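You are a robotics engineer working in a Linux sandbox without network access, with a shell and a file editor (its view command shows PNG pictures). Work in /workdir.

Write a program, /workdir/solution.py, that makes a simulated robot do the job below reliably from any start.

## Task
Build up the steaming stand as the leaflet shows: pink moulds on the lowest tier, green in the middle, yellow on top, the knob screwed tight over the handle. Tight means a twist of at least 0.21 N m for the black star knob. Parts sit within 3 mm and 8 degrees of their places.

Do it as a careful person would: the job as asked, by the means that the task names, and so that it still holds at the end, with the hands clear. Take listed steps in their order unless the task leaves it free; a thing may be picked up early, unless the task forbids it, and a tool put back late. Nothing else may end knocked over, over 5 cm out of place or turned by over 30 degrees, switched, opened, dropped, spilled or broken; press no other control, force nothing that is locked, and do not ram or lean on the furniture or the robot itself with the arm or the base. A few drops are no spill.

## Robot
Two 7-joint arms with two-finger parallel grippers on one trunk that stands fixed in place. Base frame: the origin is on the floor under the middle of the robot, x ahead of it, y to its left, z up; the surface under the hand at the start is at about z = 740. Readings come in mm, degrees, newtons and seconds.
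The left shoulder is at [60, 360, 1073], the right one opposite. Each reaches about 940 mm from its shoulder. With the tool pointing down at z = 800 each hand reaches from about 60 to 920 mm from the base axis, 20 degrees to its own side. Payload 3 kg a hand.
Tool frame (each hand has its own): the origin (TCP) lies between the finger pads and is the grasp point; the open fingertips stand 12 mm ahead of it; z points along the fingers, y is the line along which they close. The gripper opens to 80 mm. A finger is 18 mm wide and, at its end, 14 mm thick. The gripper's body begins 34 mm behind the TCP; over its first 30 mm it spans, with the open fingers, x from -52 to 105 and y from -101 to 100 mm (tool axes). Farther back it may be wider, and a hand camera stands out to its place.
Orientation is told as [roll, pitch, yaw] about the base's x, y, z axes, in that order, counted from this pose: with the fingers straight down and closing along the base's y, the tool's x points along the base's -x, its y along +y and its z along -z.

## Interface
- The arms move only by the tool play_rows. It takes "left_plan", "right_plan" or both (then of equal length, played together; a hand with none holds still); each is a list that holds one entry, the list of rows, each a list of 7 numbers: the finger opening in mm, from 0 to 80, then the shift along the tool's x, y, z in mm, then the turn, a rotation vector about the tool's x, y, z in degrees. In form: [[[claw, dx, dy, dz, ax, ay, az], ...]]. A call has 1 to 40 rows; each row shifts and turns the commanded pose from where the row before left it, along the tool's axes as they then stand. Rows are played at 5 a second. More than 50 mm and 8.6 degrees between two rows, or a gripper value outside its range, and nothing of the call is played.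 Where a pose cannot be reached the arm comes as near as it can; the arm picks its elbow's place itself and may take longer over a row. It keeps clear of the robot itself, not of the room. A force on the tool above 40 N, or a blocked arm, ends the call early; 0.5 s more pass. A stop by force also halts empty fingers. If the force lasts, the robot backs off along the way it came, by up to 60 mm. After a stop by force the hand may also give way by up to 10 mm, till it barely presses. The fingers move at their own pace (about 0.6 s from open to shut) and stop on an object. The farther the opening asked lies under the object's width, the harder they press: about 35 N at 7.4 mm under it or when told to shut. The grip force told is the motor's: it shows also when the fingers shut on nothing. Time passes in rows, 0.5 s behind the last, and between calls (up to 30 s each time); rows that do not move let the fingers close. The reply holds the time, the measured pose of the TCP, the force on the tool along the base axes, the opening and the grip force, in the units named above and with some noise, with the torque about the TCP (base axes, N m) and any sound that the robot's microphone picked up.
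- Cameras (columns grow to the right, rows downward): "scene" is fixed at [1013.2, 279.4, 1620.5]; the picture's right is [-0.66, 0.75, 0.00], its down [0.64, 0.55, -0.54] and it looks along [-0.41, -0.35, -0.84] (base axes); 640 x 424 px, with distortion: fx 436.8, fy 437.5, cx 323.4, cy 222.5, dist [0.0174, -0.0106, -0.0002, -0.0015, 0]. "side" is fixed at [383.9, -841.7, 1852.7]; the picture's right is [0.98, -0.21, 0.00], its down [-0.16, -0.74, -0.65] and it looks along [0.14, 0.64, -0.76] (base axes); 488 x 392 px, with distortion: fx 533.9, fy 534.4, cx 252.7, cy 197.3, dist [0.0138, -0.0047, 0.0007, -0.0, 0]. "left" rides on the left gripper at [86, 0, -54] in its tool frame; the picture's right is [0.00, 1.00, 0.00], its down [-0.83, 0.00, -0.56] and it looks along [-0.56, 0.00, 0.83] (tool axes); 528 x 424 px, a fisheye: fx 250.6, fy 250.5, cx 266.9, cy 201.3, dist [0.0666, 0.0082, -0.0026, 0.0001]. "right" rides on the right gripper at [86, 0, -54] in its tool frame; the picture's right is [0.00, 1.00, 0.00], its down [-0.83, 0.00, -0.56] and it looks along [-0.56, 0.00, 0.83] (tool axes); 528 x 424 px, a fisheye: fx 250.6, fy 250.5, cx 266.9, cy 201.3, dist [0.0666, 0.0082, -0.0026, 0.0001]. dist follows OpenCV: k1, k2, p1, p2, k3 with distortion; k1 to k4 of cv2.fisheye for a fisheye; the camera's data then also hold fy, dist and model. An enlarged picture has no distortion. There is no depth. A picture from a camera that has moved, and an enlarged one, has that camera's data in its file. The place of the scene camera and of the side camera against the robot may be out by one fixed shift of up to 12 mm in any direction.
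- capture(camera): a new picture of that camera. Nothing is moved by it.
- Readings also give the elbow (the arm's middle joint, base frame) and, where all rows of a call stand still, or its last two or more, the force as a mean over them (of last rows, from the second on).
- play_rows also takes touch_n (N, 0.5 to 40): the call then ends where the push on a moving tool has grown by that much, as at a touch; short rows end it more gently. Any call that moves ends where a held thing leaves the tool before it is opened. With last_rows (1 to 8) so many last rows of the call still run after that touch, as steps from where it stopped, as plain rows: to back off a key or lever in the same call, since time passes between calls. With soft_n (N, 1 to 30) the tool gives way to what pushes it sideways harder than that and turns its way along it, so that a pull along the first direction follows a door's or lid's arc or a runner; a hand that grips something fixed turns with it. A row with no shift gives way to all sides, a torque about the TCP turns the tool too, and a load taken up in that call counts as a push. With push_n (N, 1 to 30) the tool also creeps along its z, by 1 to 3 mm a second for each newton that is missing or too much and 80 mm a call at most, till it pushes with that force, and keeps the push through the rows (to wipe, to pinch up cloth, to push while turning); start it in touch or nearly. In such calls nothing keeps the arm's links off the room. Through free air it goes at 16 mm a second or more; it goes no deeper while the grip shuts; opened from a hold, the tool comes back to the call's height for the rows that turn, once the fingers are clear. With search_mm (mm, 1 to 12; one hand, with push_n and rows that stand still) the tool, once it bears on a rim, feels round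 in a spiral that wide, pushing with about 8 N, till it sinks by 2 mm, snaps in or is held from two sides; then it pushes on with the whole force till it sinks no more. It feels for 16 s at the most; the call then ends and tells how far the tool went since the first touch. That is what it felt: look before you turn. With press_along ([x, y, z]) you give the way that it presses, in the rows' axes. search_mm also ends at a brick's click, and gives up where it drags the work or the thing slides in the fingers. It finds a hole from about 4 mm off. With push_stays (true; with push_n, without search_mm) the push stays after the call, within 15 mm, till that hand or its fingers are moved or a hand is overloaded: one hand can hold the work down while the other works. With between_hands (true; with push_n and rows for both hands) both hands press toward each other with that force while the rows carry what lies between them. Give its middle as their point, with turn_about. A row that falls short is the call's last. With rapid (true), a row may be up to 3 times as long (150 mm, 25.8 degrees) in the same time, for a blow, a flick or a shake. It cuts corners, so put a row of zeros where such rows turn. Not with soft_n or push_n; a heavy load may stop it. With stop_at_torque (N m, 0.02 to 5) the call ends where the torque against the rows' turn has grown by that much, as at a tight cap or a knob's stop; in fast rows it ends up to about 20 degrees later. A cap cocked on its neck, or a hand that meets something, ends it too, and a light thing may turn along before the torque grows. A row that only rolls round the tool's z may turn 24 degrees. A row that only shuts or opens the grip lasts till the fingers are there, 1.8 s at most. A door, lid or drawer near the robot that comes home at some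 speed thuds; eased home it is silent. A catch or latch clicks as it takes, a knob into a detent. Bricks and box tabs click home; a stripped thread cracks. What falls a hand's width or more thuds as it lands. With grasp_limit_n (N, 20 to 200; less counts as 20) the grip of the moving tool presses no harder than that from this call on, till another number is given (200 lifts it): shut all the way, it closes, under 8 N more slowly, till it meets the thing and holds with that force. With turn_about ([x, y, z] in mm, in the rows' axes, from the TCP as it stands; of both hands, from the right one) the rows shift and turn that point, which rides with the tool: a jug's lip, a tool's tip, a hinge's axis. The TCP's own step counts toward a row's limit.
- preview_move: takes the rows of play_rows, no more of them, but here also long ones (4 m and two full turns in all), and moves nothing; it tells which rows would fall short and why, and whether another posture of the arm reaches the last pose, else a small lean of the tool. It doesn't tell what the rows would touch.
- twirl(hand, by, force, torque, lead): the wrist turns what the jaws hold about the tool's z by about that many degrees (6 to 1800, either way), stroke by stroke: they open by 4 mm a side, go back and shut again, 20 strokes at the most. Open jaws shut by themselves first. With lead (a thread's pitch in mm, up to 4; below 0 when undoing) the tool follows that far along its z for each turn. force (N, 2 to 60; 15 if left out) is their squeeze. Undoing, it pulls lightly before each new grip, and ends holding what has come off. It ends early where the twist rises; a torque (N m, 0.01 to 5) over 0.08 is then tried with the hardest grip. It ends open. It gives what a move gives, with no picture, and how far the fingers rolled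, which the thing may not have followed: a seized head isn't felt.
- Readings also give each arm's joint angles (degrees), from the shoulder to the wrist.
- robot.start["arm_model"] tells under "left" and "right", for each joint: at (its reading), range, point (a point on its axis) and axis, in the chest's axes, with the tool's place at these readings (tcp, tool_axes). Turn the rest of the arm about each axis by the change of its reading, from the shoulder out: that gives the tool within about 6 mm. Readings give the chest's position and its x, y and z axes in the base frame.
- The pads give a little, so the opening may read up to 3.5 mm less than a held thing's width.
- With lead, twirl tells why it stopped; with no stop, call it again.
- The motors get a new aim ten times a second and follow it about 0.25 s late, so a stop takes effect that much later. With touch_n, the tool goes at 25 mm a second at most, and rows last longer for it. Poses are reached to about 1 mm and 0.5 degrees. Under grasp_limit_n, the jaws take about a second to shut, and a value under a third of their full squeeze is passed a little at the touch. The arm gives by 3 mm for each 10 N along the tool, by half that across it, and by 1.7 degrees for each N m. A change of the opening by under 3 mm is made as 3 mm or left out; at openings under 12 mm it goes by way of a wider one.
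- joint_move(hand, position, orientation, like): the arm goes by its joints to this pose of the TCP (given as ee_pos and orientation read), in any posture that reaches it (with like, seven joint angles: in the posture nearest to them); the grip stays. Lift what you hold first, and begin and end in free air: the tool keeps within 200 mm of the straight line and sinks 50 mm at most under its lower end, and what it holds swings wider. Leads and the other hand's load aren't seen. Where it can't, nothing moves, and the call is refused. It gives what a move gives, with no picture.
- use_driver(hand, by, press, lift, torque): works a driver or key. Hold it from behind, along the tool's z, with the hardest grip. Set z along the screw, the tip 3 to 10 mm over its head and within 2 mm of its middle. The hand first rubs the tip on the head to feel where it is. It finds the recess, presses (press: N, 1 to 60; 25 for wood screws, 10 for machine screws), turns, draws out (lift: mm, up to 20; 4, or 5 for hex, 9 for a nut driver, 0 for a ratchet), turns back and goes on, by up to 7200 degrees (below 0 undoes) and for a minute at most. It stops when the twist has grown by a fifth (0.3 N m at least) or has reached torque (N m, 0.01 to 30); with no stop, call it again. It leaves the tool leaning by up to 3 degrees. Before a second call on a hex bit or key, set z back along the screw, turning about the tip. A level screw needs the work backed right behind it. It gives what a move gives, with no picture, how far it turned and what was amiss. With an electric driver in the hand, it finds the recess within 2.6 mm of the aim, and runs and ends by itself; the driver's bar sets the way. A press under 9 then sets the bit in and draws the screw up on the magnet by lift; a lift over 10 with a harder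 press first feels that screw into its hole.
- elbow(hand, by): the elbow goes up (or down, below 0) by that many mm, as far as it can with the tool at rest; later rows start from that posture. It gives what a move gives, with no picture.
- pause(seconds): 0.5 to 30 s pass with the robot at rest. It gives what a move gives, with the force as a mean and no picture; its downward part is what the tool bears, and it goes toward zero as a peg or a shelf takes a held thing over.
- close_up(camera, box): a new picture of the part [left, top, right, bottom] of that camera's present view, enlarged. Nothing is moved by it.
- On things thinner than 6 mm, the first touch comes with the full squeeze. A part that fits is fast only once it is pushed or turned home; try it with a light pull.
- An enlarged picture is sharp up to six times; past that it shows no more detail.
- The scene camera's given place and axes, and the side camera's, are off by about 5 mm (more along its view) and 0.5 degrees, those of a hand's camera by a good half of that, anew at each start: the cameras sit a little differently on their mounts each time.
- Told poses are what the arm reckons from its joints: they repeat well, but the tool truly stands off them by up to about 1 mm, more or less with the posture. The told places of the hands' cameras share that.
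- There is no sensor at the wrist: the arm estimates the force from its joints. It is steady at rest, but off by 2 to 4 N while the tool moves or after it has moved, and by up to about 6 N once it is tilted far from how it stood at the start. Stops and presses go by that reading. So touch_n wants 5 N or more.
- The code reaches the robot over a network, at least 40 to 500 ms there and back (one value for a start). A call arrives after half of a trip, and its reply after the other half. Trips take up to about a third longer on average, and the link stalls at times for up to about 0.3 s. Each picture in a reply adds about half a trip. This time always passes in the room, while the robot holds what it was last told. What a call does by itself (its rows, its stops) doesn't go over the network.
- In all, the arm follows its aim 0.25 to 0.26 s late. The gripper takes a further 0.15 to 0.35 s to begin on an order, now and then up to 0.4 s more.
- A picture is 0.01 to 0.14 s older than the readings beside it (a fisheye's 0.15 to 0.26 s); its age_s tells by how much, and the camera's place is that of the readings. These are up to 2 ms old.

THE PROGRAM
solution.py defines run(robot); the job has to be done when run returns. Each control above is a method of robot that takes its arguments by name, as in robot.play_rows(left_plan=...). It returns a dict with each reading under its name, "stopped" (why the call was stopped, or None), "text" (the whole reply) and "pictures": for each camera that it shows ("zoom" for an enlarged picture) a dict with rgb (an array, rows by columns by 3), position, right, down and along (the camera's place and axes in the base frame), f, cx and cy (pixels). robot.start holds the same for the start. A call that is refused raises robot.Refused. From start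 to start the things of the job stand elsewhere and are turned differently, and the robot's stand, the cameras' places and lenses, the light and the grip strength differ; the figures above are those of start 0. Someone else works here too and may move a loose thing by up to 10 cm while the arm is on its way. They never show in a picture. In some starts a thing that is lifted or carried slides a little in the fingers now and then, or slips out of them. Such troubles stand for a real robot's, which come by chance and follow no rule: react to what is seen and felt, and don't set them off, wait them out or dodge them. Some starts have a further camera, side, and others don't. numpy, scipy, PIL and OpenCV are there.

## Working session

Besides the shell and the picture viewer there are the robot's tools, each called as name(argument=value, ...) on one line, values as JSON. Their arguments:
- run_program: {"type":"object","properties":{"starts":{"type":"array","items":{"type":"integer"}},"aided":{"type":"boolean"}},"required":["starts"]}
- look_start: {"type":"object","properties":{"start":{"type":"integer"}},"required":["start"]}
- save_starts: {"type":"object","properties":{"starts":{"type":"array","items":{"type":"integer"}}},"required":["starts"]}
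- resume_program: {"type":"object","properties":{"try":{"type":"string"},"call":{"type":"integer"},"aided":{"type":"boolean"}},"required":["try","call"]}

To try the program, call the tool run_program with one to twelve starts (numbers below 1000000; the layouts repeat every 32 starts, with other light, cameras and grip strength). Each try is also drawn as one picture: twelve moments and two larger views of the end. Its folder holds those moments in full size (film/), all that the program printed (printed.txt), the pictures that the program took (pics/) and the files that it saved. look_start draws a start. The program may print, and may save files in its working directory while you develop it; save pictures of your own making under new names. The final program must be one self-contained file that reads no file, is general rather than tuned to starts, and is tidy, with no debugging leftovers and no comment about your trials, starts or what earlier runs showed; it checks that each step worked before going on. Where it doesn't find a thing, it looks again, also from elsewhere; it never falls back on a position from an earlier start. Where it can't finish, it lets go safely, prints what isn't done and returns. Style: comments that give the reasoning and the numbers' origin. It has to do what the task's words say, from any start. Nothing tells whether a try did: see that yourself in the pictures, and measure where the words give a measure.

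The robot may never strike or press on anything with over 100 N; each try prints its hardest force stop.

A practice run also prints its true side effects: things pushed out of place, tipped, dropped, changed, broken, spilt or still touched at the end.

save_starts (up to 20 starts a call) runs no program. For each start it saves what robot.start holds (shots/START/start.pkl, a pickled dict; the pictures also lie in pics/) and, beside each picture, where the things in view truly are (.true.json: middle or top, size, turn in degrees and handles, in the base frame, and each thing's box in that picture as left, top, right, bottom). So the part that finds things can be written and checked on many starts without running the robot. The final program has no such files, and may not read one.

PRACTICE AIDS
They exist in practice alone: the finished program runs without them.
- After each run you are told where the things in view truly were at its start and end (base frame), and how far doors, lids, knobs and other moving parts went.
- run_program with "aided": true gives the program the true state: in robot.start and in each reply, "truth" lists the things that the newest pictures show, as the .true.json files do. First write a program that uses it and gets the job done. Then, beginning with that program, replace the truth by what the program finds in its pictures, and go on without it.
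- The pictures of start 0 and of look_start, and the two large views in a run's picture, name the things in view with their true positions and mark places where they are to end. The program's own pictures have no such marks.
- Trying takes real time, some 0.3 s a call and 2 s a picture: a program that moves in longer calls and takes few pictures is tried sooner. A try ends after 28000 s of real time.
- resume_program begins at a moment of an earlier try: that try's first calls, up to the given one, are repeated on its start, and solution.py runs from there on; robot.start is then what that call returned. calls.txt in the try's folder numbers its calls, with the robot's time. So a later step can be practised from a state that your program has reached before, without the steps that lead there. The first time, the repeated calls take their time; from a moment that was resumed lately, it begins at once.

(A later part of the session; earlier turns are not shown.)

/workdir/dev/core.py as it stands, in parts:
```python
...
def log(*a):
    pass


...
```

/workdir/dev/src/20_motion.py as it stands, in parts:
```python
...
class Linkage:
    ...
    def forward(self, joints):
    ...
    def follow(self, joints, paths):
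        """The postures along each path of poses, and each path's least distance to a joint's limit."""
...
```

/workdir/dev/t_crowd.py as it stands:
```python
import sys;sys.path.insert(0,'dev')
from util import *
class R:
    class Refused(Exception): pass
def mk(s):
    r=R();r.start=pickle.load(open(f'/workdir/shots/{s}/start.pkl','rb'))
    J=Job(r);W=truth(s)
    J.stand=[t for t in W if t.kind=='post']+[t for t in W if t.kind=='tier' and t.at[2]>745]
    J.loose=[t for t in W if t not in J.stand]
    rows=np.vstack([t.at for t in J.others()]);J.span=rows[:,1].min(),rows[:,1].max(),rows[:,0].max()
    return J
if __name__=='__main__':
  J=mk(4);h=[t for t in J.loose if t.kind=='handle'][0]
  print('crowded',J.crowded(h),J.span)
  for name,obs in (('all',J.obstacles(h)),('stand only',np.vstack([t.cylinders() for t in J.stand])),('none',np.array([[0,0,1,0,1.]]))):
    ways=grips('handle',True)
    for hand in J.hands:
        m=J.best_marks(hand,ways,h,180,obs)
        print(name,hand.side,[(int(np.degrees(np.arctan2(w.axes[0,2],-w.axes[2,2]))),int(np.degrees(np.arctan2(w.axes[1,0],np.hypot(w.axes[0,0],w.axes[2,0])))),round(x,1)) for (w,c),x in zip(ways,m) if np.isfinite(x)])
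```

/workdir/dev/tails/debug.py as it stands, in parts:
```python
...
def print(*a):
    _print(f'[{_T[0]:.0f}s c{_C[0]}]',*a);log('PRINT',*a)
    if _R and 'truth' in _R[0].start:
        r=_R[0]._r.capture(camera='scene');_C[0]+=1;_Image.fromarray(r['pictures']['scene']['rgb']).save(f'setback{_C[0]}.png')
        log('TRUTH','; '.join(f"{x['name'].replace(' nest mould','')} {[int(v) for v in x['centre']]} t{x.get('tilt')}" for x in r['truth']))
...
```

```bash
cd /workdir; sed -n 1,275p dev/src/30_vision.py
```

```text
# ---------------------------------------------------------------------------------------------
# Seeing. Colour tells roughly where a part may be; its outline, laid over the picture's edges,
# tells whether it is there and exactly how it stands.
# ---------------------------------------------------------------------------------------------
# A part's outline is rows of: point, direction of the edge, outward normal of the wall at that
# edge, and when the edge shows clearly: always, with the wall turned away, with it facing us, or
# with the line of sight grazing it.
ALWAYS, AWAY, FACING, GRAZING = range(4)


def loop(points, shows, hollow=False):
    """The outline rows of a closed level curve that runs counter-clockwise."""
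    along = np.roll(points, -1, 0) - np.roll(points, 1, 0)
    along /= np.linalg.norm(along, axis=1, keepdims=True)
    return np.c_[points, along, np.cross(along, [0, 0, -1 if hollow else 1]), np.full(len(points), shows)]


def line(start, end, count, outward=(0, 0, 0), shows=ALWAYS):
    along = np.subtract(end, start) / np.linalg.norm(np.subtract(end, start))
    return np.c_[np.linspace(start, end, count), np.tile([*along, *outward, shows], (count, 1))]


def around(rows, count):
    """The rows, repeated evenly round the part's axis."""
    spins = [turn(z=360 * k / count).T for k in range(count)]
    return np.vstack([np.c_[rows[:, :3] @ s, rows[:, 3:6] @ s, rows[:, 6:9] @ s, rows[:, 9]] for s in spins])


def wall(radius, bottom, top, count):
    """The sides of an upright cylinder."""
    return around(line((radius, 0, bottom + 1), (radius, 0, top - 1), count, (1, 0, 0), GRAZING), 60)


def square(width, z, count):
    return around(line((width / 2, -0.38 * width, z), (width / 2, 0.38 * width, z), count), 4)


def star(radius, z):
    """The knob's lobed outline, with a lobe along x; the valleys lie 7 % deeper."""
    points = circle(radius, z, 64)
    points[:, :2] *= 0.965 + 0.035 * np.cos(np.arange(64) * 2 * np.pi * KNOB_LOBES / 64)[:, None]
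    return points


def outlines():
    # A ring is so thin that its upper and lower edges blur together where its wall is in sight.
    ring = np.vstack([loop(circle(RING_OUT, RING_H, 48, RINGS[0]), AWAY),
                      loop(circle(RING_IN, RING_H, 48, RINGS[0]), AWAY, hollow=True)])
    # The bar's edges are rounded, so that its outline runs 2 mm inside its faces.
    bar = [line((16, y, z), (51, y, z), 12, (0, np.sign(y), 0), shows) for y in (-HANDLE_W / 2, HANDLE_W / 2)
           for z, shows in ((HANDLE_H - 2, AWAY), (2, FACING))]
    bar += [line((HANDLE_L / 2, -6, z), (HANDLE_L / 2, 6, z), 8, (1, 0, 0), shows)
            for z, shows in ((HANDLE_H - 2, AWAY), (2, FACING))]
    # Where the rounding begins, a second edge shows, which must not be taken for the bar's end.
    bar.append(line((HANDLE_L / 2 - 2.4, -6, HANDLE_H - 0.4), (HANDLE_L / 2 - 2.4, 6, HANDLE_H - 0.4), 8))
    return {
        "mould": np.vstack([loop(circle(MOULD_R, MOULD_H, 72), AWAY), wall(MOULD_R, MOULD_FOOT + 1, MOULD_H, 7),
                            loop(circle(MOULD_R, MOULD_FOOT + 1, 72), FACING)]),  # above a 1 mm chamfer
        "tier": np.vstack([around(ring[np.hypot(*ring[:, :2].T) > 27], 4), square(HOLE, HUB_H, 6),
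                           loop(circle(HUB_R, HUB_H - 1, 24), AWAY)]),
        "post": np.vstack([loop(circle(STUD_R - 0.9, STUD_TOP, 32), ALWAYS), square(POST, POST_TOP, 8),
                           loop(circle(STUD_R, STUD_TOP - 1, 32), AWAY)]),
        "handle": np.vstack([around(np.vstack(bar), 2), square(HOLE - 0.3, HANDLE_H, 6),
                             loop(circle(HANDLE_R, HANDLE_H, 24), ALWAYS)]),
        "knob": np.vstack([loop(star(KNOB_R - 2, KNOB_H), ALWAYS), loop(star(KNOB_R, KNOB_H - 2.2), ALWAYS),
                           loop(star(KNOB_R, KNOB_COLLAR), FACING), loop(circle(STUD_R, KNOB_H, 24), ALWAYS)]),
    }


OUTLINES = outlines()


def chroma(rgb):
    """Red against green, and yellow against blue: logarithms of ratios, which shadows leave alone."""
    tone = np.log(cv2.GaussianBlur(rgb.astype(np.float32), (0, 0), 0.8) + 6)
    return np.dstack([tone[..., 0] - tone[..., 1], tone[..., :2].mean(2) - tone[..., 2]])


def sample(image, pixels):
    pixels = pixels.astype(np.float32)
    return cv2.remap(image, pixels[..., 0], pixels[..., 1], cv2.INTER_LINEAR, borderMode=cv2.BORDER_REPLICATE)


def level_grid(low, high, z, step):
    x, y = np.meshgrid(*[np.arange(a, b + 1e-6, step) for a, b in zip(low, high)], indexing="ij")
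    return np.dstack([x, y, np.full_like(x, z)])


class View:
    """A picture of a hand's camera, with the hand as it stood."""
    # Each material's bearing in the plane of chroma(), seen from the table's brown: middle and
    # half width. The steel parts and the black knob are both grey.
    HUES = {"pink": (-35, 32), "green": (172, 24), "yellow": (96, 24), "grey": (235, 24), "wood": (22, 38)}

    def __init__(self, picture, hand):
        self.picture, self.hand, self.rgb = picture, hand, picture["rgb"]
        self.enlarged = picture.get("model") != "fisheye"
        self.told = (picture["position"] - np.array([0, 0, hand.bias]),
                     np.stack([picture[k] for k in ("right", "down", "along")], 1))
        self.tool = hand.pose[:3].copy(), hand.axes.copy(), hand.width
        tone = np.log(cv2.GaussianBlur(self.rgb.astype(np.float32), (0, 0), 1.0) + 12)
        # Parts differ from their background more surely in colour than in brightness.
        self.tone = 2 * tone - tone.mean(2, keepdims=True)
        self.slopes = np.gradient(self.tone, axis=(1, 0))
        tint = chroma(self.rgb) - hand.brown
        self.strength = ((np.hypot(tint[..., 0], tint[..., 1]) - 0.07) / 0.07).clip(0, 1)
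        self.hue = np.degrees(np.arctan2(tint[..., 1], tint[..., 0]))
        # The noodles' coils look like a mould's rim, so edges inside a mould's colour do not count.
        brush = cv2.getStructuringElement(cv2.MORPH_ELLIPSE, (5, 5))
        self.noodles = np.max([cv2.erode(cv2.dilate(self.cover(c), brush), brush, iterations=4) for c in COLOURS], 0)

    def camera(self, mount=None):
        mount = self.hand.mount if mount is None else mount
        return self.told[0] + self.told[1] @ mount[:3], self.told[1] @ turn(*mount[3:])

    @property
    def eye(self):
        return self.camera()[0]

    def facing(self, mould):
        """How squarely the mould's top faces the camera, from 1 down to -1 when its underside does."""
        return (self.eye - mould.waist) @ mould.axes[:, 2] / np.linalg.norm(self.eye - mould.waist)

    def project(self, points, mount=None):
        eye, axes = self.camera(mount)
        local = (points - eye) @ axes
        picture, off = self.picture, np.hypot(local[..., 0], local[..., 1]) + 1e-9
        if self.enlarged:
            scale = 1 / local[..., 2].clip(1e-3)
        else:
            angle = np.arctan2(off, local[..., 2])
            scale = angle * np.polyval([*picture["dist"][::-1], 1], angle ** 2) / off
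        focal = picture["f"], picture.get("fy", picture["f"])
        return local[..., :2] * scale[..., None] * focal + (picture["cx"], picture["cy"])

    def shows(self, points, things=()):
        """Which points lie in the picture, hidden neither by the hand nor by the things."""
        eye, axes = self.camera()
        pixels, rays = self.project(points), eye - points
        length = np.linalg.norm(rays, axis=-1)
        seen = (pixels > 4).all(-1) & (pixels < np.array(self.rgb.shape[1::-1]) - 5).all(-1)
        seen &= -rays @ axes[:, 2] > 0.52 * length  # the fisheye's circle ends 60 degrees out
        at, tool, width = self.tool
        start, inverse = (points - at) @ tool, 1 / (rays @ tool + 1e-9)
        for low, high in hand_boxes(width)[[0, *range(-6, 0)]]:
            enter, leave = (low - start) * inverse, (high - start) * inverse
            seen &= np.minimum(enter, leave).max(-1).clip(0.02) > np.maximum(enter, leave).min(-1)
        for thing in things:
            start, way = (points - thing.at) @ thing.axes, rays @ thing.axes + 1e-9
            # Rings and the stand's foot are so flat that they hide next to nothing.
            for x, y, radius, bottom, top in (row for row in SOLIDS[thing.kind] if row[4] - row[3] > FOOT_H + 1):
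                first, last = np.sort([(z - start[..., 2]) / way[..., 2] for z in (bottom, top)], 0).clip(0, 1)
                off, level = start[..., :2] - (x, y), way[..., :2]
                nearest = (-(off * level).sum(-1) / (level ** 2).sum(-1)).clip(first, last)
                through = np.linalg.norm(off + nearest[..., None] * level, axis=-1) < radius - 0.3
                seen &= ~(through & ((last - first) * length > 2))
        return seen

    def cover(self, material):
        """How surely each pixel shows that material, 0 to 1; with None, anything but the table."""
        if material is None:
            return self.strength
        middle, half = self.HUES[material]
        return (self.strength * ((half - np.abs(wrap(self.hue - middle))) / 8 + 0.5).clip(0, 1)).astype(np.float32)

    def outline(self, things, others=None):
        """The things' edges that show from here: points and directions. With others, hidden ones are left out."""
        rows = [np.c_[t.points(o[:, :3]), o[:, 3:6] @ t.axes.T, o[:, 6:9] @ t.axes.T, o[:, 9]]
                for t in things for o in [OUTLINES[t.kind]]]
        rows = np.vstack(rows)
        rays = self.eye - rows[:, :3]
        facing = (rays * rows[:, 6:9]).sum(1) / np.linalg.norm(rays, axis=1)
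        grazing = abs(facing) < 0.053 * np.linalg.norm(np.cross(rays, rows[:, 3:6]), axis=1) / np.linalg.norm(rays, axis=1)
        rows = rows[np.choose(rows[:, 9].astype(int), [True, facing < 0.04, facing > 0.1, grazing])]
        if others is not None:
            # The cylinders that stand for a handle or a knob are too coarse to tell what they hide of it.
            rows = rows[self.shows(rows[:, :3], [*others, *(t for t in things if t.kind not in ("handle", "knob"))])]
        return rows[:, :3], rows[:, 3:6]

    def edges(self, points, along, reach):
        """Searches across the outline for edges that run like it, up to reach pixels away.

        Returns the points' pixels and normals, and for steps along each normal the offset and
        the weight of an edge (0 where there is none).
        """
        pixels = self.project(points)
        run = self.project(points + 0.05 * along) - pixels
        normals = run[:, ::-1] * (1, -1) / np.linalg.norm(run, axis=1, keepdims=True)
        steps = np.arange(-2 * int(reach) - 3, 2 * int(reach) + 4) / 2
        track = pixels[:, None] + normals[:, None] * steps[:, None]
        dx, dy = (sample(slope, track) for slope in self.slopes)
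        nx, ny = normals[:, 0, None, None], normals[:, 1, None, None]
        across, askew = np.linalg.norm(dx * nx + dy * ny, axis=2), np.linalg.norm(dx * ny - dy * nx, axis=2)
        across = cv2.GaussianBlur(across, (5, 1), 1.0)
        before, here, after = across[:, :-2], across[:, 1:-1], across[:, 2:]
        # 0.012 per pixel is about what the pictures' grain reaches.
        peak = (here > before) & (here >= after) & (here > 0.012) & (here > 1.7 * askew[:, 1:-1])
        peak &= sample(self.noodles, track[:, 1:-1]) < 0.5
        offsets = steps[1:-1] + 0.25 * (after - before) / np.where(peak, 2 * here - before - after, np.inf)
        return pixels, normals, offsets, peak * here / (here + 0.03)


def shifted(things, pivot, shift, spin):
    return [t.moved(pivot + shift + spin @ (t.at - pivot), spin @ t.axes) for t in things]


def sweep(view, things, reach, turns):
    """Slides and turns the things, as one, over the table; returns them where their outline fits best."""
    step, middle = 1.25, things[0].at
    points, _ = view.outline(things)
    z = np.median(points[:, 2])

    def flat(points):
        return (view.eye + (points - view.eye) * ((z - view.eye[2]) / (points[:, 2:] - view.eye[2])))[:, :2]

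    size = int(np.linalg.norm(flat(points) - middle[:2], axis=1).max() / step) + 8
    slide = int(reach / step)
    half = (size + slide) * step
    tone = sample(view.tone, view.project(level_grid(middle[:2] - half, middle[:2] + half, z, step)))
    dx, dy = np.gradient(tone, axis=(0, 1))
    # Doubled angles make an edge count the same whichever side is the brighter.
    field = np.dstack([(dx * dx - dy * dy).sum(2), (2 * dx * dy).sum(2)])
    field = cv2.GaussianBlur(field / ((dx * dx + dy * dy).sum(2, keepdims=True) + 0.04 ** 2), (0, 0), 0.8)
    best = (-np.inf, things)
    for angle in turns:
        turned = shifted(things, middle, 0, turn(z=angle))
        points, along = view.outline(turned)
        run = flat(points + along) - flat(points)
        double = 2 * np.arctan2(run[:, 1], run[:, 0])
        cells = np.round((flat(points) - middle[:2]) / step).astype(int).clip(-size, size) + size
        pattern = np.zeros((2 * size + 1, 2 * size + 1, 2), np.float32)
        np.add.at(pattern, tuple(cells.T), -np.c_[np.cos(double), np.sin(double)] / len(points))
        scores = cv2.matchTemplate(field, pattern, cv2.TM_CCORR)
        if scores.max() > best[0]:
            cell = np.array(np.unravel_index(scores.argmax(), scores.shape))
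            best = (scores.max(), shifted(turned, middle, np.r_[(cell - slide) * step, 0], np.eye(3)))
    return best[1]


@dataclass
class Fit:
    """Where the things are, which share of their outline has an edge under it, and how much of it is in sight."""
    things: list
    match: float = 0.0
    sight: float = 0.0
    pairs: tuple = ()  # the matched points in the first thing's axes, their pixels and their normals

    @property
    def thing(self):
        return self.things[0]


def fit(view, things, spread, others=(), bearing=0.0, play=0.45):
    """Moves the things, as one, onto the picture's edges.

    spread tells how far off they may be: along x, y, z and about x, y, z, with x at that bearing.
    An edge matches within a pixel or within play, by default what the parts' sizes are good to.
    """
    spread, basis, moved = np.array(spread, float) + 1e-3, turn(z=bearing), np.zeros(6)
    trials = np.random.default_rng(0).uniform(-1, 1, (2500, 6))
    trials[0] = 0
    # First a search among many trial poses, which neighbouring edges cannot lead astray; then
    # least squares on the nearest edges.
    for share, scale in ((1, 0), (0.5, 0), (0.25, 0), (0, 3), (0, 2), (0, 1.4), (0, 1), (0, 1)):
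        points, along = view.outline(things, others)
        if len(points) < 12:
            return Fit(things)
        pivot = things[0].points(OUTLINES[things[0].kind][:, :3].mean(0))
        ways = [np.tile(axis, (len(points), 1)) for axis in basis.T]
        ways += [np.radians(np.cross(axis, points - pivot)) for axis in basis.T]
        flow = np.stack([view.project(points + 0.1 * way) - view.project(points) for way in ways], -1) * 10 * spread
        reach = min(share * np.abs(flow).sum(2).max() / 1.5, 120) + 2 * scale + 2
        pixels, normals, offsets, weights = view.edges(points, along, reach)
```

```bash
cd /workdir; sed -n 275,540p dev/src/30_vision.py
```

```text
        pixels, normals, offsets, weights = view.edges(points, along, reach)
        local = (points - things[0].at) @ things[0].axes
        gain = (flow * normals[..., None]).sum(1)
        if share:
            moves = share * gain @ trials.T
            blur = max(0.22 * moves.std(), 0.8) * 2
            ramp = np.arange(-int(2 * blur), int(2 * blur) + 1)
            padded = np.pad(weights, ((0, 0), (ramp[-1], ramp[-1])))
            near = np.max([padded[:, k:k + weights.shape[1]] * np.exp(-0.5 * (r / blur) ** 2)
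                           for k, r in enumerate(ramp)], 0)
            cells = np.round(2 * moves + weights.shape[1] // 2).astype(int).clip(0, weights.shape[1] - 1)
            scores = np.take_along_axis(near, cells, 1).mean(0) - 0.01 * ((moved + share * trials) ** 2).sum(1)
            change = share * trials[scores.argmax()]
        else:
            nearest = (weights / (1 + (offsets / scale) ** 2)).argmax(1)[:, None]
            offset, weight = (np.take_along_axis(a, nearest, 1)[:, 0] for a in (offsets, weights))
            trust = weight / (1 + (offset / scale) ** 2)
            change = np.linalg.solve(gain.T @ (trust[:, None] * gain) + 4 * np.eye(6),
                                     gain.T @ (trust * offset) - 4 * moved)
        moved += change
        change *= spread
        things = shifted(things, pivot, basis @ change[:3], turn(*basis @ change[3:]))
    pixel = np.linalg.norm(pivot - view.eye) / view.picture["f"]
    hit = (weight > 0) & (np.abs(offset) < max(1.0, play / pixel))
    return Fit(things, hit.mean(), len(points) / len(view.outline(things)[0]),
               (local[hit], (pixels + offset[:, None] * normals)[hit], normals[hit]))


def solve_mount(sightings, height):
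    """How a camera truly sits on its hand, from views of one tier at a known height.

    Returns the mount, how much too high the arm tells its own place, and the largest
    disagreement that is left between the views.
    """
    first = sightings[0][1].thing

    def misses(x):
        mount, slips = x[:6], x[10:].reshape(-1, 3)
        # The mount is off by some 4 mm and 0.3 degrees, each told pose by a quarter of a millimetre.
        rows = [mount / (4, 4, 6, 0.3, 0.3, 0.3), [(x[8] - height) / 1.5], slips.ravel() / 0.25]
        for (view, found), slip in zip(sightings, slips):
            local, pixels, normals = found.pairs
            yaw = x[9] + 90 * np.round((found.thing.yaw - x[9]) / 90)
            points = x[6:9] + slip + local @ turn(z=yaw).T
            rows.append(((view.project(points, mount) - pixels) * normals).sum(1) / 2)
        return np.concatenate(rows)

    x = least_squares(misses, np.r_[np.zeros(6), first.at, first.yaw, np.zeros(3 * len(sightings))]).x
    return x[:6], x[8] - height, np.abs(x[10:]).max()


# How each part is searched for: its material, the height and radius of its patch of colour, how
# much of that patch it fills at least, how far it may lie from the patch's middle, and its turns.
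LOOKS = {
    "mould": (None, 20, 24, 0.55, 12, [0]),
    "tier": ("grey", 3, 76, 0.16, 36, range(0, 90, 4)),
    "handle": ("wood", 12, 48, 0.08, 30, range(0, 180, 5)),
    "knob": ("grey", 18, 13, 0.45, 10, range(0, 45, 9)),
}
# The least share of a part's outline that must match. The true part gives 0.7 or more.
SURE = {"mould": 0.45, "tier": 0.58, "handle": 0.55, "knob": 0.55, "post": 0.5, "stand": 0.62}


def patches(view, material, z, radius, fill, known, count):
    """The middles of the best patches of that material on bare table, outside the known things."""
    step = 3.0
    grid = level_grid(view.eye[:2] - 390, view.eye[:2] + 390, z, step)
    rays = view.eye - grid
    # Seen more than 55 degrees from above, parts hide each other and their outlines flatten.
    free = view.shows(grid, known) & (np.hypot(rays[..., 0], rays[..., 1]) < 1.43 * rays[..., 2])
    cover = sample(view.cover(material), view.project(grid)) * free

    def total(image, reach):
        ticks = np.arange(-int(reach / step), int(reach / step) + 1) * step
        disc = (np.hypot(*np.meshgrid(ticks, ticks)) <= reach).astype(np.float32)
        return cv2.filter2D(image.astype(np.float32), -1, disc, borderType=cv2.BORDER_CONSTANT), disc.sum()

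    inside, area = total(cover, radius)
    (near, near_area), (far, far_area) = total(cover, radius + 14), total(cover, radius + 26)
    score, middles = inside / area - 0.7 * (far - near) / (far_area - near_area), []
    score[(grid[..., :2] < WORKSPACE[0]).any(2) | (grid[..., :2] > WORKSPACE[1]).any(2)] = -1
    while len(middles) < count and score.max() > fill:
        middles.append(grid[np.unravel_index(score.argmax(), score.shape)])
        score[np.linalg.norm(grid - middles[-1], axis=2) < 1.3 * radius + 10] = -1
    return middles


def tinted(view, thing, others=()):
    """The share of the thing's top that shows its own colour."""
    rim, _ = view.outline([thing], others)
    if thing.kind == "tier":
        top = thing.points(np.vstack([circle((RING_IN + RING_OUT) / 2, RING_H, 12, ring) for ring in RINGS]))
    else:
        middle = thing.points([0, 0, OUTLINES[thing.kind][0, 2]])
        top = middle + 0.7 * (rim - middle)
    top = top[view.shows(top, others)]
    cover = view.cover(thing.colour or LOOKS[thing.kind][0])
    return sample(cover, view.project(top)[None]).mean() if len(top) else 0.0


def coiled(view, mould):
    """Whether noodles show on the mould's top. Face on, their coils differ in tone by 0.4, an underside by 0.1."""
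    rings = mould.points(np.stack([circle(radius, MOULD_H - 3, 36) for radius in np.arange(6, 20, 1.75)]))
    contrast = np.abs(np.diff(sample(view.tone, view.project(rings)).mean(2), axis=0)).mean()
    return contrast > 0.19 * view.facing(mould)


def find_near(view, guess, reach, others=()):
    """The part as it stands upright within reach of the guess, or None."""
    turns = LOOKS[guess.kind][-1]
    found = fit(view, sweep(view, [guess], reach, turns), (3, 3, 0, 0, 0, 5 * (len(turns) > 1)), others)
    sure = found.sight > 0.45 and found.match > SURE[guess.kind] and tinted(view, found.thing, others) > 0.4
    if guess.kind == "mould" and view.enlarged:
        sure = sure and coiled(view, found.thing)
    return found.thing if sure else None


def seems_seated(view, mould, others):
    """Whether the mould lies in its ring, as far as this one picture shows it."""
    found = fit(view, [mould], (3, 3, 0, 0, 0, 0), others, play=0.6)
    # An empty ring has much the same outline; only the colour tells them apart.
    tint, off = tinted(view, found.thing, others), np.linalg.norm(found.thing.at - mould.at)
    log("seated", mould.colour, found.match, found.sight, tint, off)
    return found.sight < 0.45 or (found.match > SURE["mould"] and tint > 0.4 and off < 2.8)


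def spot(view, kind, colour, count, known, doubtful):
    """Up to count parts of that kind and colour that lie upright on the table and are not yet known."""
    material, height, radius, fill, reach, _ = LOOKS[kind]
    found = []
    for middle in patches(view, colour or material, TABLE + height, radius, fill, known, count + 5):
        guess, closer = Thing(kind, np.r_[middle[:2], TABLE], colour=colour), view
        if len(found) == count or overlaps(guess, known + found):
            continue
        # Unless they are enlarged, other things look much like the small parts, and so does a mould on its head.
        if kind in ("handle", "knob") or (doubtful and kind == "mould"):
            closer = view.hand.look(circle(radius + reach, middle[2], 12, middle))
        thing = find_near(closer, guess, reach, known)
        if thing and not overlaps(thing, known + found):
            found.append(thing)
    return found


def overlaps(thing, others):
    """Whether the thing's middle lies within one of the others."""
    return any((np.hypot(*(c[:, :2] - thing.at[:2]).T) < c[:, 2]).any() for c in map(Thing.cylinders, others))


def entry(eye, rays, at, axes, radius, bottom, top):
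    """How far along each ray it enters a cylinder, for each of that cylinder's places and axes; inf for a miss."""
    off, axes = np.float32(eye - at), np.float32(axes)
    height, rise = (off * axes).sum(1, keepdims=True), axes @ rays.T + np.float32(1e-6)
    a, b = (1 - rise ** 2).clip(1e-6), off @ rays.T - height * rise
    half = np.sqrt((b * b - a * ((off ** 2).sum(1, keepdims=True) - height ** 2 - radius ** 2)).clip(0))
    ends = (bottom - height) / rise, (top - height) / rise
    enter, leave = np.maximum((-b - half) / a, np.minimum(*ends)), np.minimum((half - b) / a, np.maximum(*ends))
    return np.where(enter < leave, enter, np.inf)


def depths(eye, rays, things):
    """How far along each ray it meets one of the things."""
    nearest = np.full(len(rays), np.inf, np.float32)
    for thing in things:
        for x, y, *size in SOLIDS[thing.kind]:
            cylinder = eye, rays, thing.points([[x, y, 0]]), thing.axes.T[2:]
            depth = entry(*cylinder, *map(float, size))[0]
            if size[0] == RING_OUT:
                depth[entry(*cylinder, RING_IN, 0, RING_H)[0] < depth + 0.01] = np.inf
            nearest = np.minimum(nearest, depth)
    return nearest


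class Shapes:
    """Views of one place from several sides. Their patches of colour show a mould however it lies."""
    STEP = 1.7  # between the rays that stand for a view

    def __init__(self, views, middle, reach):
        self.views, self.middle, self.reach, self.bundles = views, middle, reach, []
        for view in views:
            across = np.linalg.svd((middle - view.eye)[None])[2][[1, 2, 0]]
            points = middle + level_grid((-reach, -reach), (reach, reach), 0, self.STEP) @ across
            seen, pixels = view.shows(points), view.project(points)
            rays = points[seen] - view.eye
            # Closing the patches fills in the shadows between the noodles.
            tints = {colour: sample(cv2.morphologyEx(view.cover(colour), cv2.MORPH_CLOSE, np.ones((5, 5))), pixels)[seen] > 0.5
                     for colour in COLOURS}
            self.bundles.append((view.eye, np.float32(rays / np.linalg.norm(rays, axis=1, keepdims=True)), tints))

    def evidence(self, colour, known, middle, reach):
        """For each view, its rays near that place: how far each is free, and what it tells of a further mould.

        That is 1 for its colour and -1 for none, but 0 where a known mould accounts for the colour,
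        and little for another mould's colour, as that mould may lie unknown in front.
        """
        known = [thing for thing in known if np.linalg.norm(thing.at - middle) < 300]
        for eye, rays, tints in self.bundles:
            near = ((middle - eye) ** 2).sum() - (rays @ (middle - eye)) ** 2 < reach ** 2
            rays, votes = rays[near], np.select([tints[colour], np.any([*tints.values()], 0)], [1, -0.2], -1)[near]
            votes[(votes > 0) & np.isfinite(depths(eye, rays, [t for t in known if t.colour == colour]))] = 0
            yield eye, rays, depths(eye, rays, known), np.float32(votes)

    def fit(self, guess, shift, lean, known):
        """The mould that best covers the colour near the guess, and which share of it has that colour.

        The best few of many trial poses breed the next ones, with ever smaller changes.
        """
        bundles = list(self.evidence(guess.colour, known, guess.waist, MOULD_R + 5 + 2 * shift))

        def covered(waists, axes, every):
            for eye, rays, free, votes in bundles:
                depth = np.minimum(*(entry(eye, rays[::every], waists - WAIST * axes, axes, *solid[2:])
                                     for solid in SOLIDS["mould"]))
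                yield depth < free[::every], votes[::every]

        chance, waists, axes = np.random.default_rng(0), guess.waist[None], guess.axes.T[2:]
        for scale in np.geomspace(1, 0.03, 14):
            parents = chance.integers(len(waists), size=int(80 + 200 * scale))
            # A mould on its head has nearly the same outline.
            flips = np.where(chance.random((len(parents), 1)) < 0.15 * (lean > 30), -1, 1)
            changes = scale * chance.normal(size=(2, len(parents), 3))
            waists = np.vstack([waists, waists[parents] + shift * changes[0]])
            axes = np.vstack([axes, flips * axes[parents] + np.radians(lean) * changes[1]])
            axes /= np.linalg.norm(axes, axis=1, keepdims=True)
            best = np.argsort(-sum(hit @ votes for hit, votes in covered(waists, axes, 3 if scale > 0.2 else 1)))[:8]
            waists, axes = waists[best], axes[best]
        votes = np.concatenate([votes[hit[0]] for hit, votes in covered(waists[:1], axes[:1], 1)])
        # Less than 8 square centimetres in all views together are no proof.
        share = (votes > 0).sum() / max(np.abs(votes).sum(), 800 / self.STEP ** 2)
        return lying(guess.colour, waists[0], axes[0]), share

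    def upturned(self, mould, known):
        """Whether the mould lies the other way up. The noodles tell, in the views that show one of its faces."""
        vote = 0
        for view in self.views:
            sight = view.facing(mould)
            face = mould if sight > 0 else mould.flipped()
            if abs(sight) > 0.3 and view.shows(face.points(circle(18, MOULD_H + 3, 8)), known).mean() > 0.8:
                vote += sight if coiled(view, face) else -sight
                log("   face", sight, coiled(view, face))
        return vote < 0

    def seated(self, seat, known):
        """Whether a mould lies in that seat, give or take the play of its tier on the post."""
        mould, share = self.fit(seat, 4, 10, known)
        off = mould.waist - seat.waist
        log("shape", seat.colour, seat.at, "share", share, "lean", mould.lean, "off", off)
        # Caught on its ring, a mould lies 4 mm too high and leans by 11 degrees, or more; on its head, 2 mm too high.
        caught = off[2] > (2.5 if mould.lean > 7.5 else 5) or (off[2] > 1.5 and self.upturned(mould, known))
        return share > 0.6 and np.linalg.norm(off) < 15 and not caught

    def search(self, colour, known):
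        """A mould of that colour that is not yet known, or None."""
        spots = np.vstack([level_grid(self.middle[:2] - self.reach, self.middle[:2] + self.reach, z, 10).reshape(-1, 3)
                           for z in np.arange(TABLE + 14, self.middle[2] + 55, 10)])
        counts = 0
        for eye, rays, _, votes in self.evidence(colour, known, self.middle, 2 * self.reach):
            off = np.float32(spots - eye)
            counts += np.sqrt(((off ** 2).sum(1, keepdims=True) - (off @ rays[votes > 0][::5].T) ** 2 < 18 ** 2).sum(1))
        mould, share = self.fit(lying(colour, spots[counts.argmax()], (0, 0, 1)), 7, 70, known)
        log("search", colour, "share", share, "waist", mould.waist, "axis", mould.axes[:, 2], "lean", mould.lean)
        if share < 0.75:
            return None
        mould = mould.flipped() if self.upturned(mould, known) else mould
        return mould if mould.astray else Thing("mould", np.r_[mould.waist[:2], TABLE], colour=colour)
```

```bash
cd /workdir; cat > dev/t_creep.py <<'EOF'
import sys,re;sys.path.insert(0,'dev')
from t_crowd import *
for d in sys.argv[1:]:
    s=int(d.split('start')[1])%32;J=mk(s);H={h.side:h for h in J.hands};last={};out=[]
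    for l in open(d+'/log.txt'):
        m=re.match(r"  play c(\d+) (\w+) .*-> \[([^\]]*)\] w .* J \[([^\]]*)\]",l)
        if m: last[m[2]]=(np.array(m[3].split(),float),np.array(m[4].split(),float))
        m=re.match(r"== (pick|inspect) c(\d+) t=\d+ ?(\w*)",l)
        if m and m[1]=='inspect': out.append('|')
        if m and m[3] in last:
            h=H[m[3]];p,j=last[m[3]]
            nom=h.arm.follow(h.arm.home,np.linspace(h.home,p,13)[None,1:])[0][0,-1]
            e=[h.arm.forward(x[None])[2][0,3] for x in (nom,j)]
            out.append(f"{m[3][0]}{np.abs(nom-j).max():.0f}/{np.linalg.norm(e[0]-e[1]):.0f}")
        if 'blocked' in l and 'PRINT' in l: out.append('BLOCKED')
    print(d,' '.join(out))
EOF
python3 dev/t_creep.py runs/047_start{4,22,24,27} runs/045_start{15,19,21}
```

```text
runs/047_start4 r8/29 r14/27 r62/91 l7/26 l1/3 r37/179 r45/117 | l22/75 | r20/36 r33/62 r19/39 l22/76 l12/25 | l4/9 r29/127 | r15/25 l20/68 l16/35 | l13/46 l8/14 | l26/89 | r41/207 | r53/83 | l45/156 | r7/16 | | l44/154
runs/047_start22 l7/25 r24/108 l8/28 r16/67 | r32/71 BLOCKED | l9/33 r35/171 r42/87 l4/15 l15/35 | r36/177 l29/99 l19/37 r33/156 r48/102 | r63/116 | l10/34 |
runs/047_start24 r32/36 r26/69 l6/20 l0/2 r27/111 | r30/74 BLOCKED | l2/7 r38/171 r38/74 l17/59 l17/38 | r43/203 r40/72 r39/69 l39/133 l29/53 | l113/180 | r29/119 | | l43/150 r22/87 | | |
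runs/047_start27 l2/5 r16/31 l21/81 r4/14 r11/30 l36/152 | r10/38 l28/116 r4/13 r4/10 r5/10 | r5/8 r10/22 r8/18 r1/5 l30/125 | l29/61 | | l55/295 |
runs/045_start15 l10/10 r3/11 r8/23 r6/16 | r3/4 r13/25 r13/27 l5/16 l12/22 l8/30 | l6/10 r7/25 l15/51 r4/15 r1/4 | r7/13 | l14/48 | r16/32 | r6/13
runs/045_start19 r11/37 l11/35 r20/68 r15/38 | r6/14 r17/27 r12/26 r11/24 r12/23 | l28/94 r42/147 r38/56 r47/119 r48/126 | l29/97 | l24/42 | r26/41 | r14/18
runs/045_start21 r2/5 l24/83 l30/75 r2/5 r9/24 | l142/218 r18/73 r19/36 l142/217 r24/109 r21/44 | r44/88 l44/154 r18/77 r43/80 r28/58 | r49/89 | l30/101 | r56/99
```

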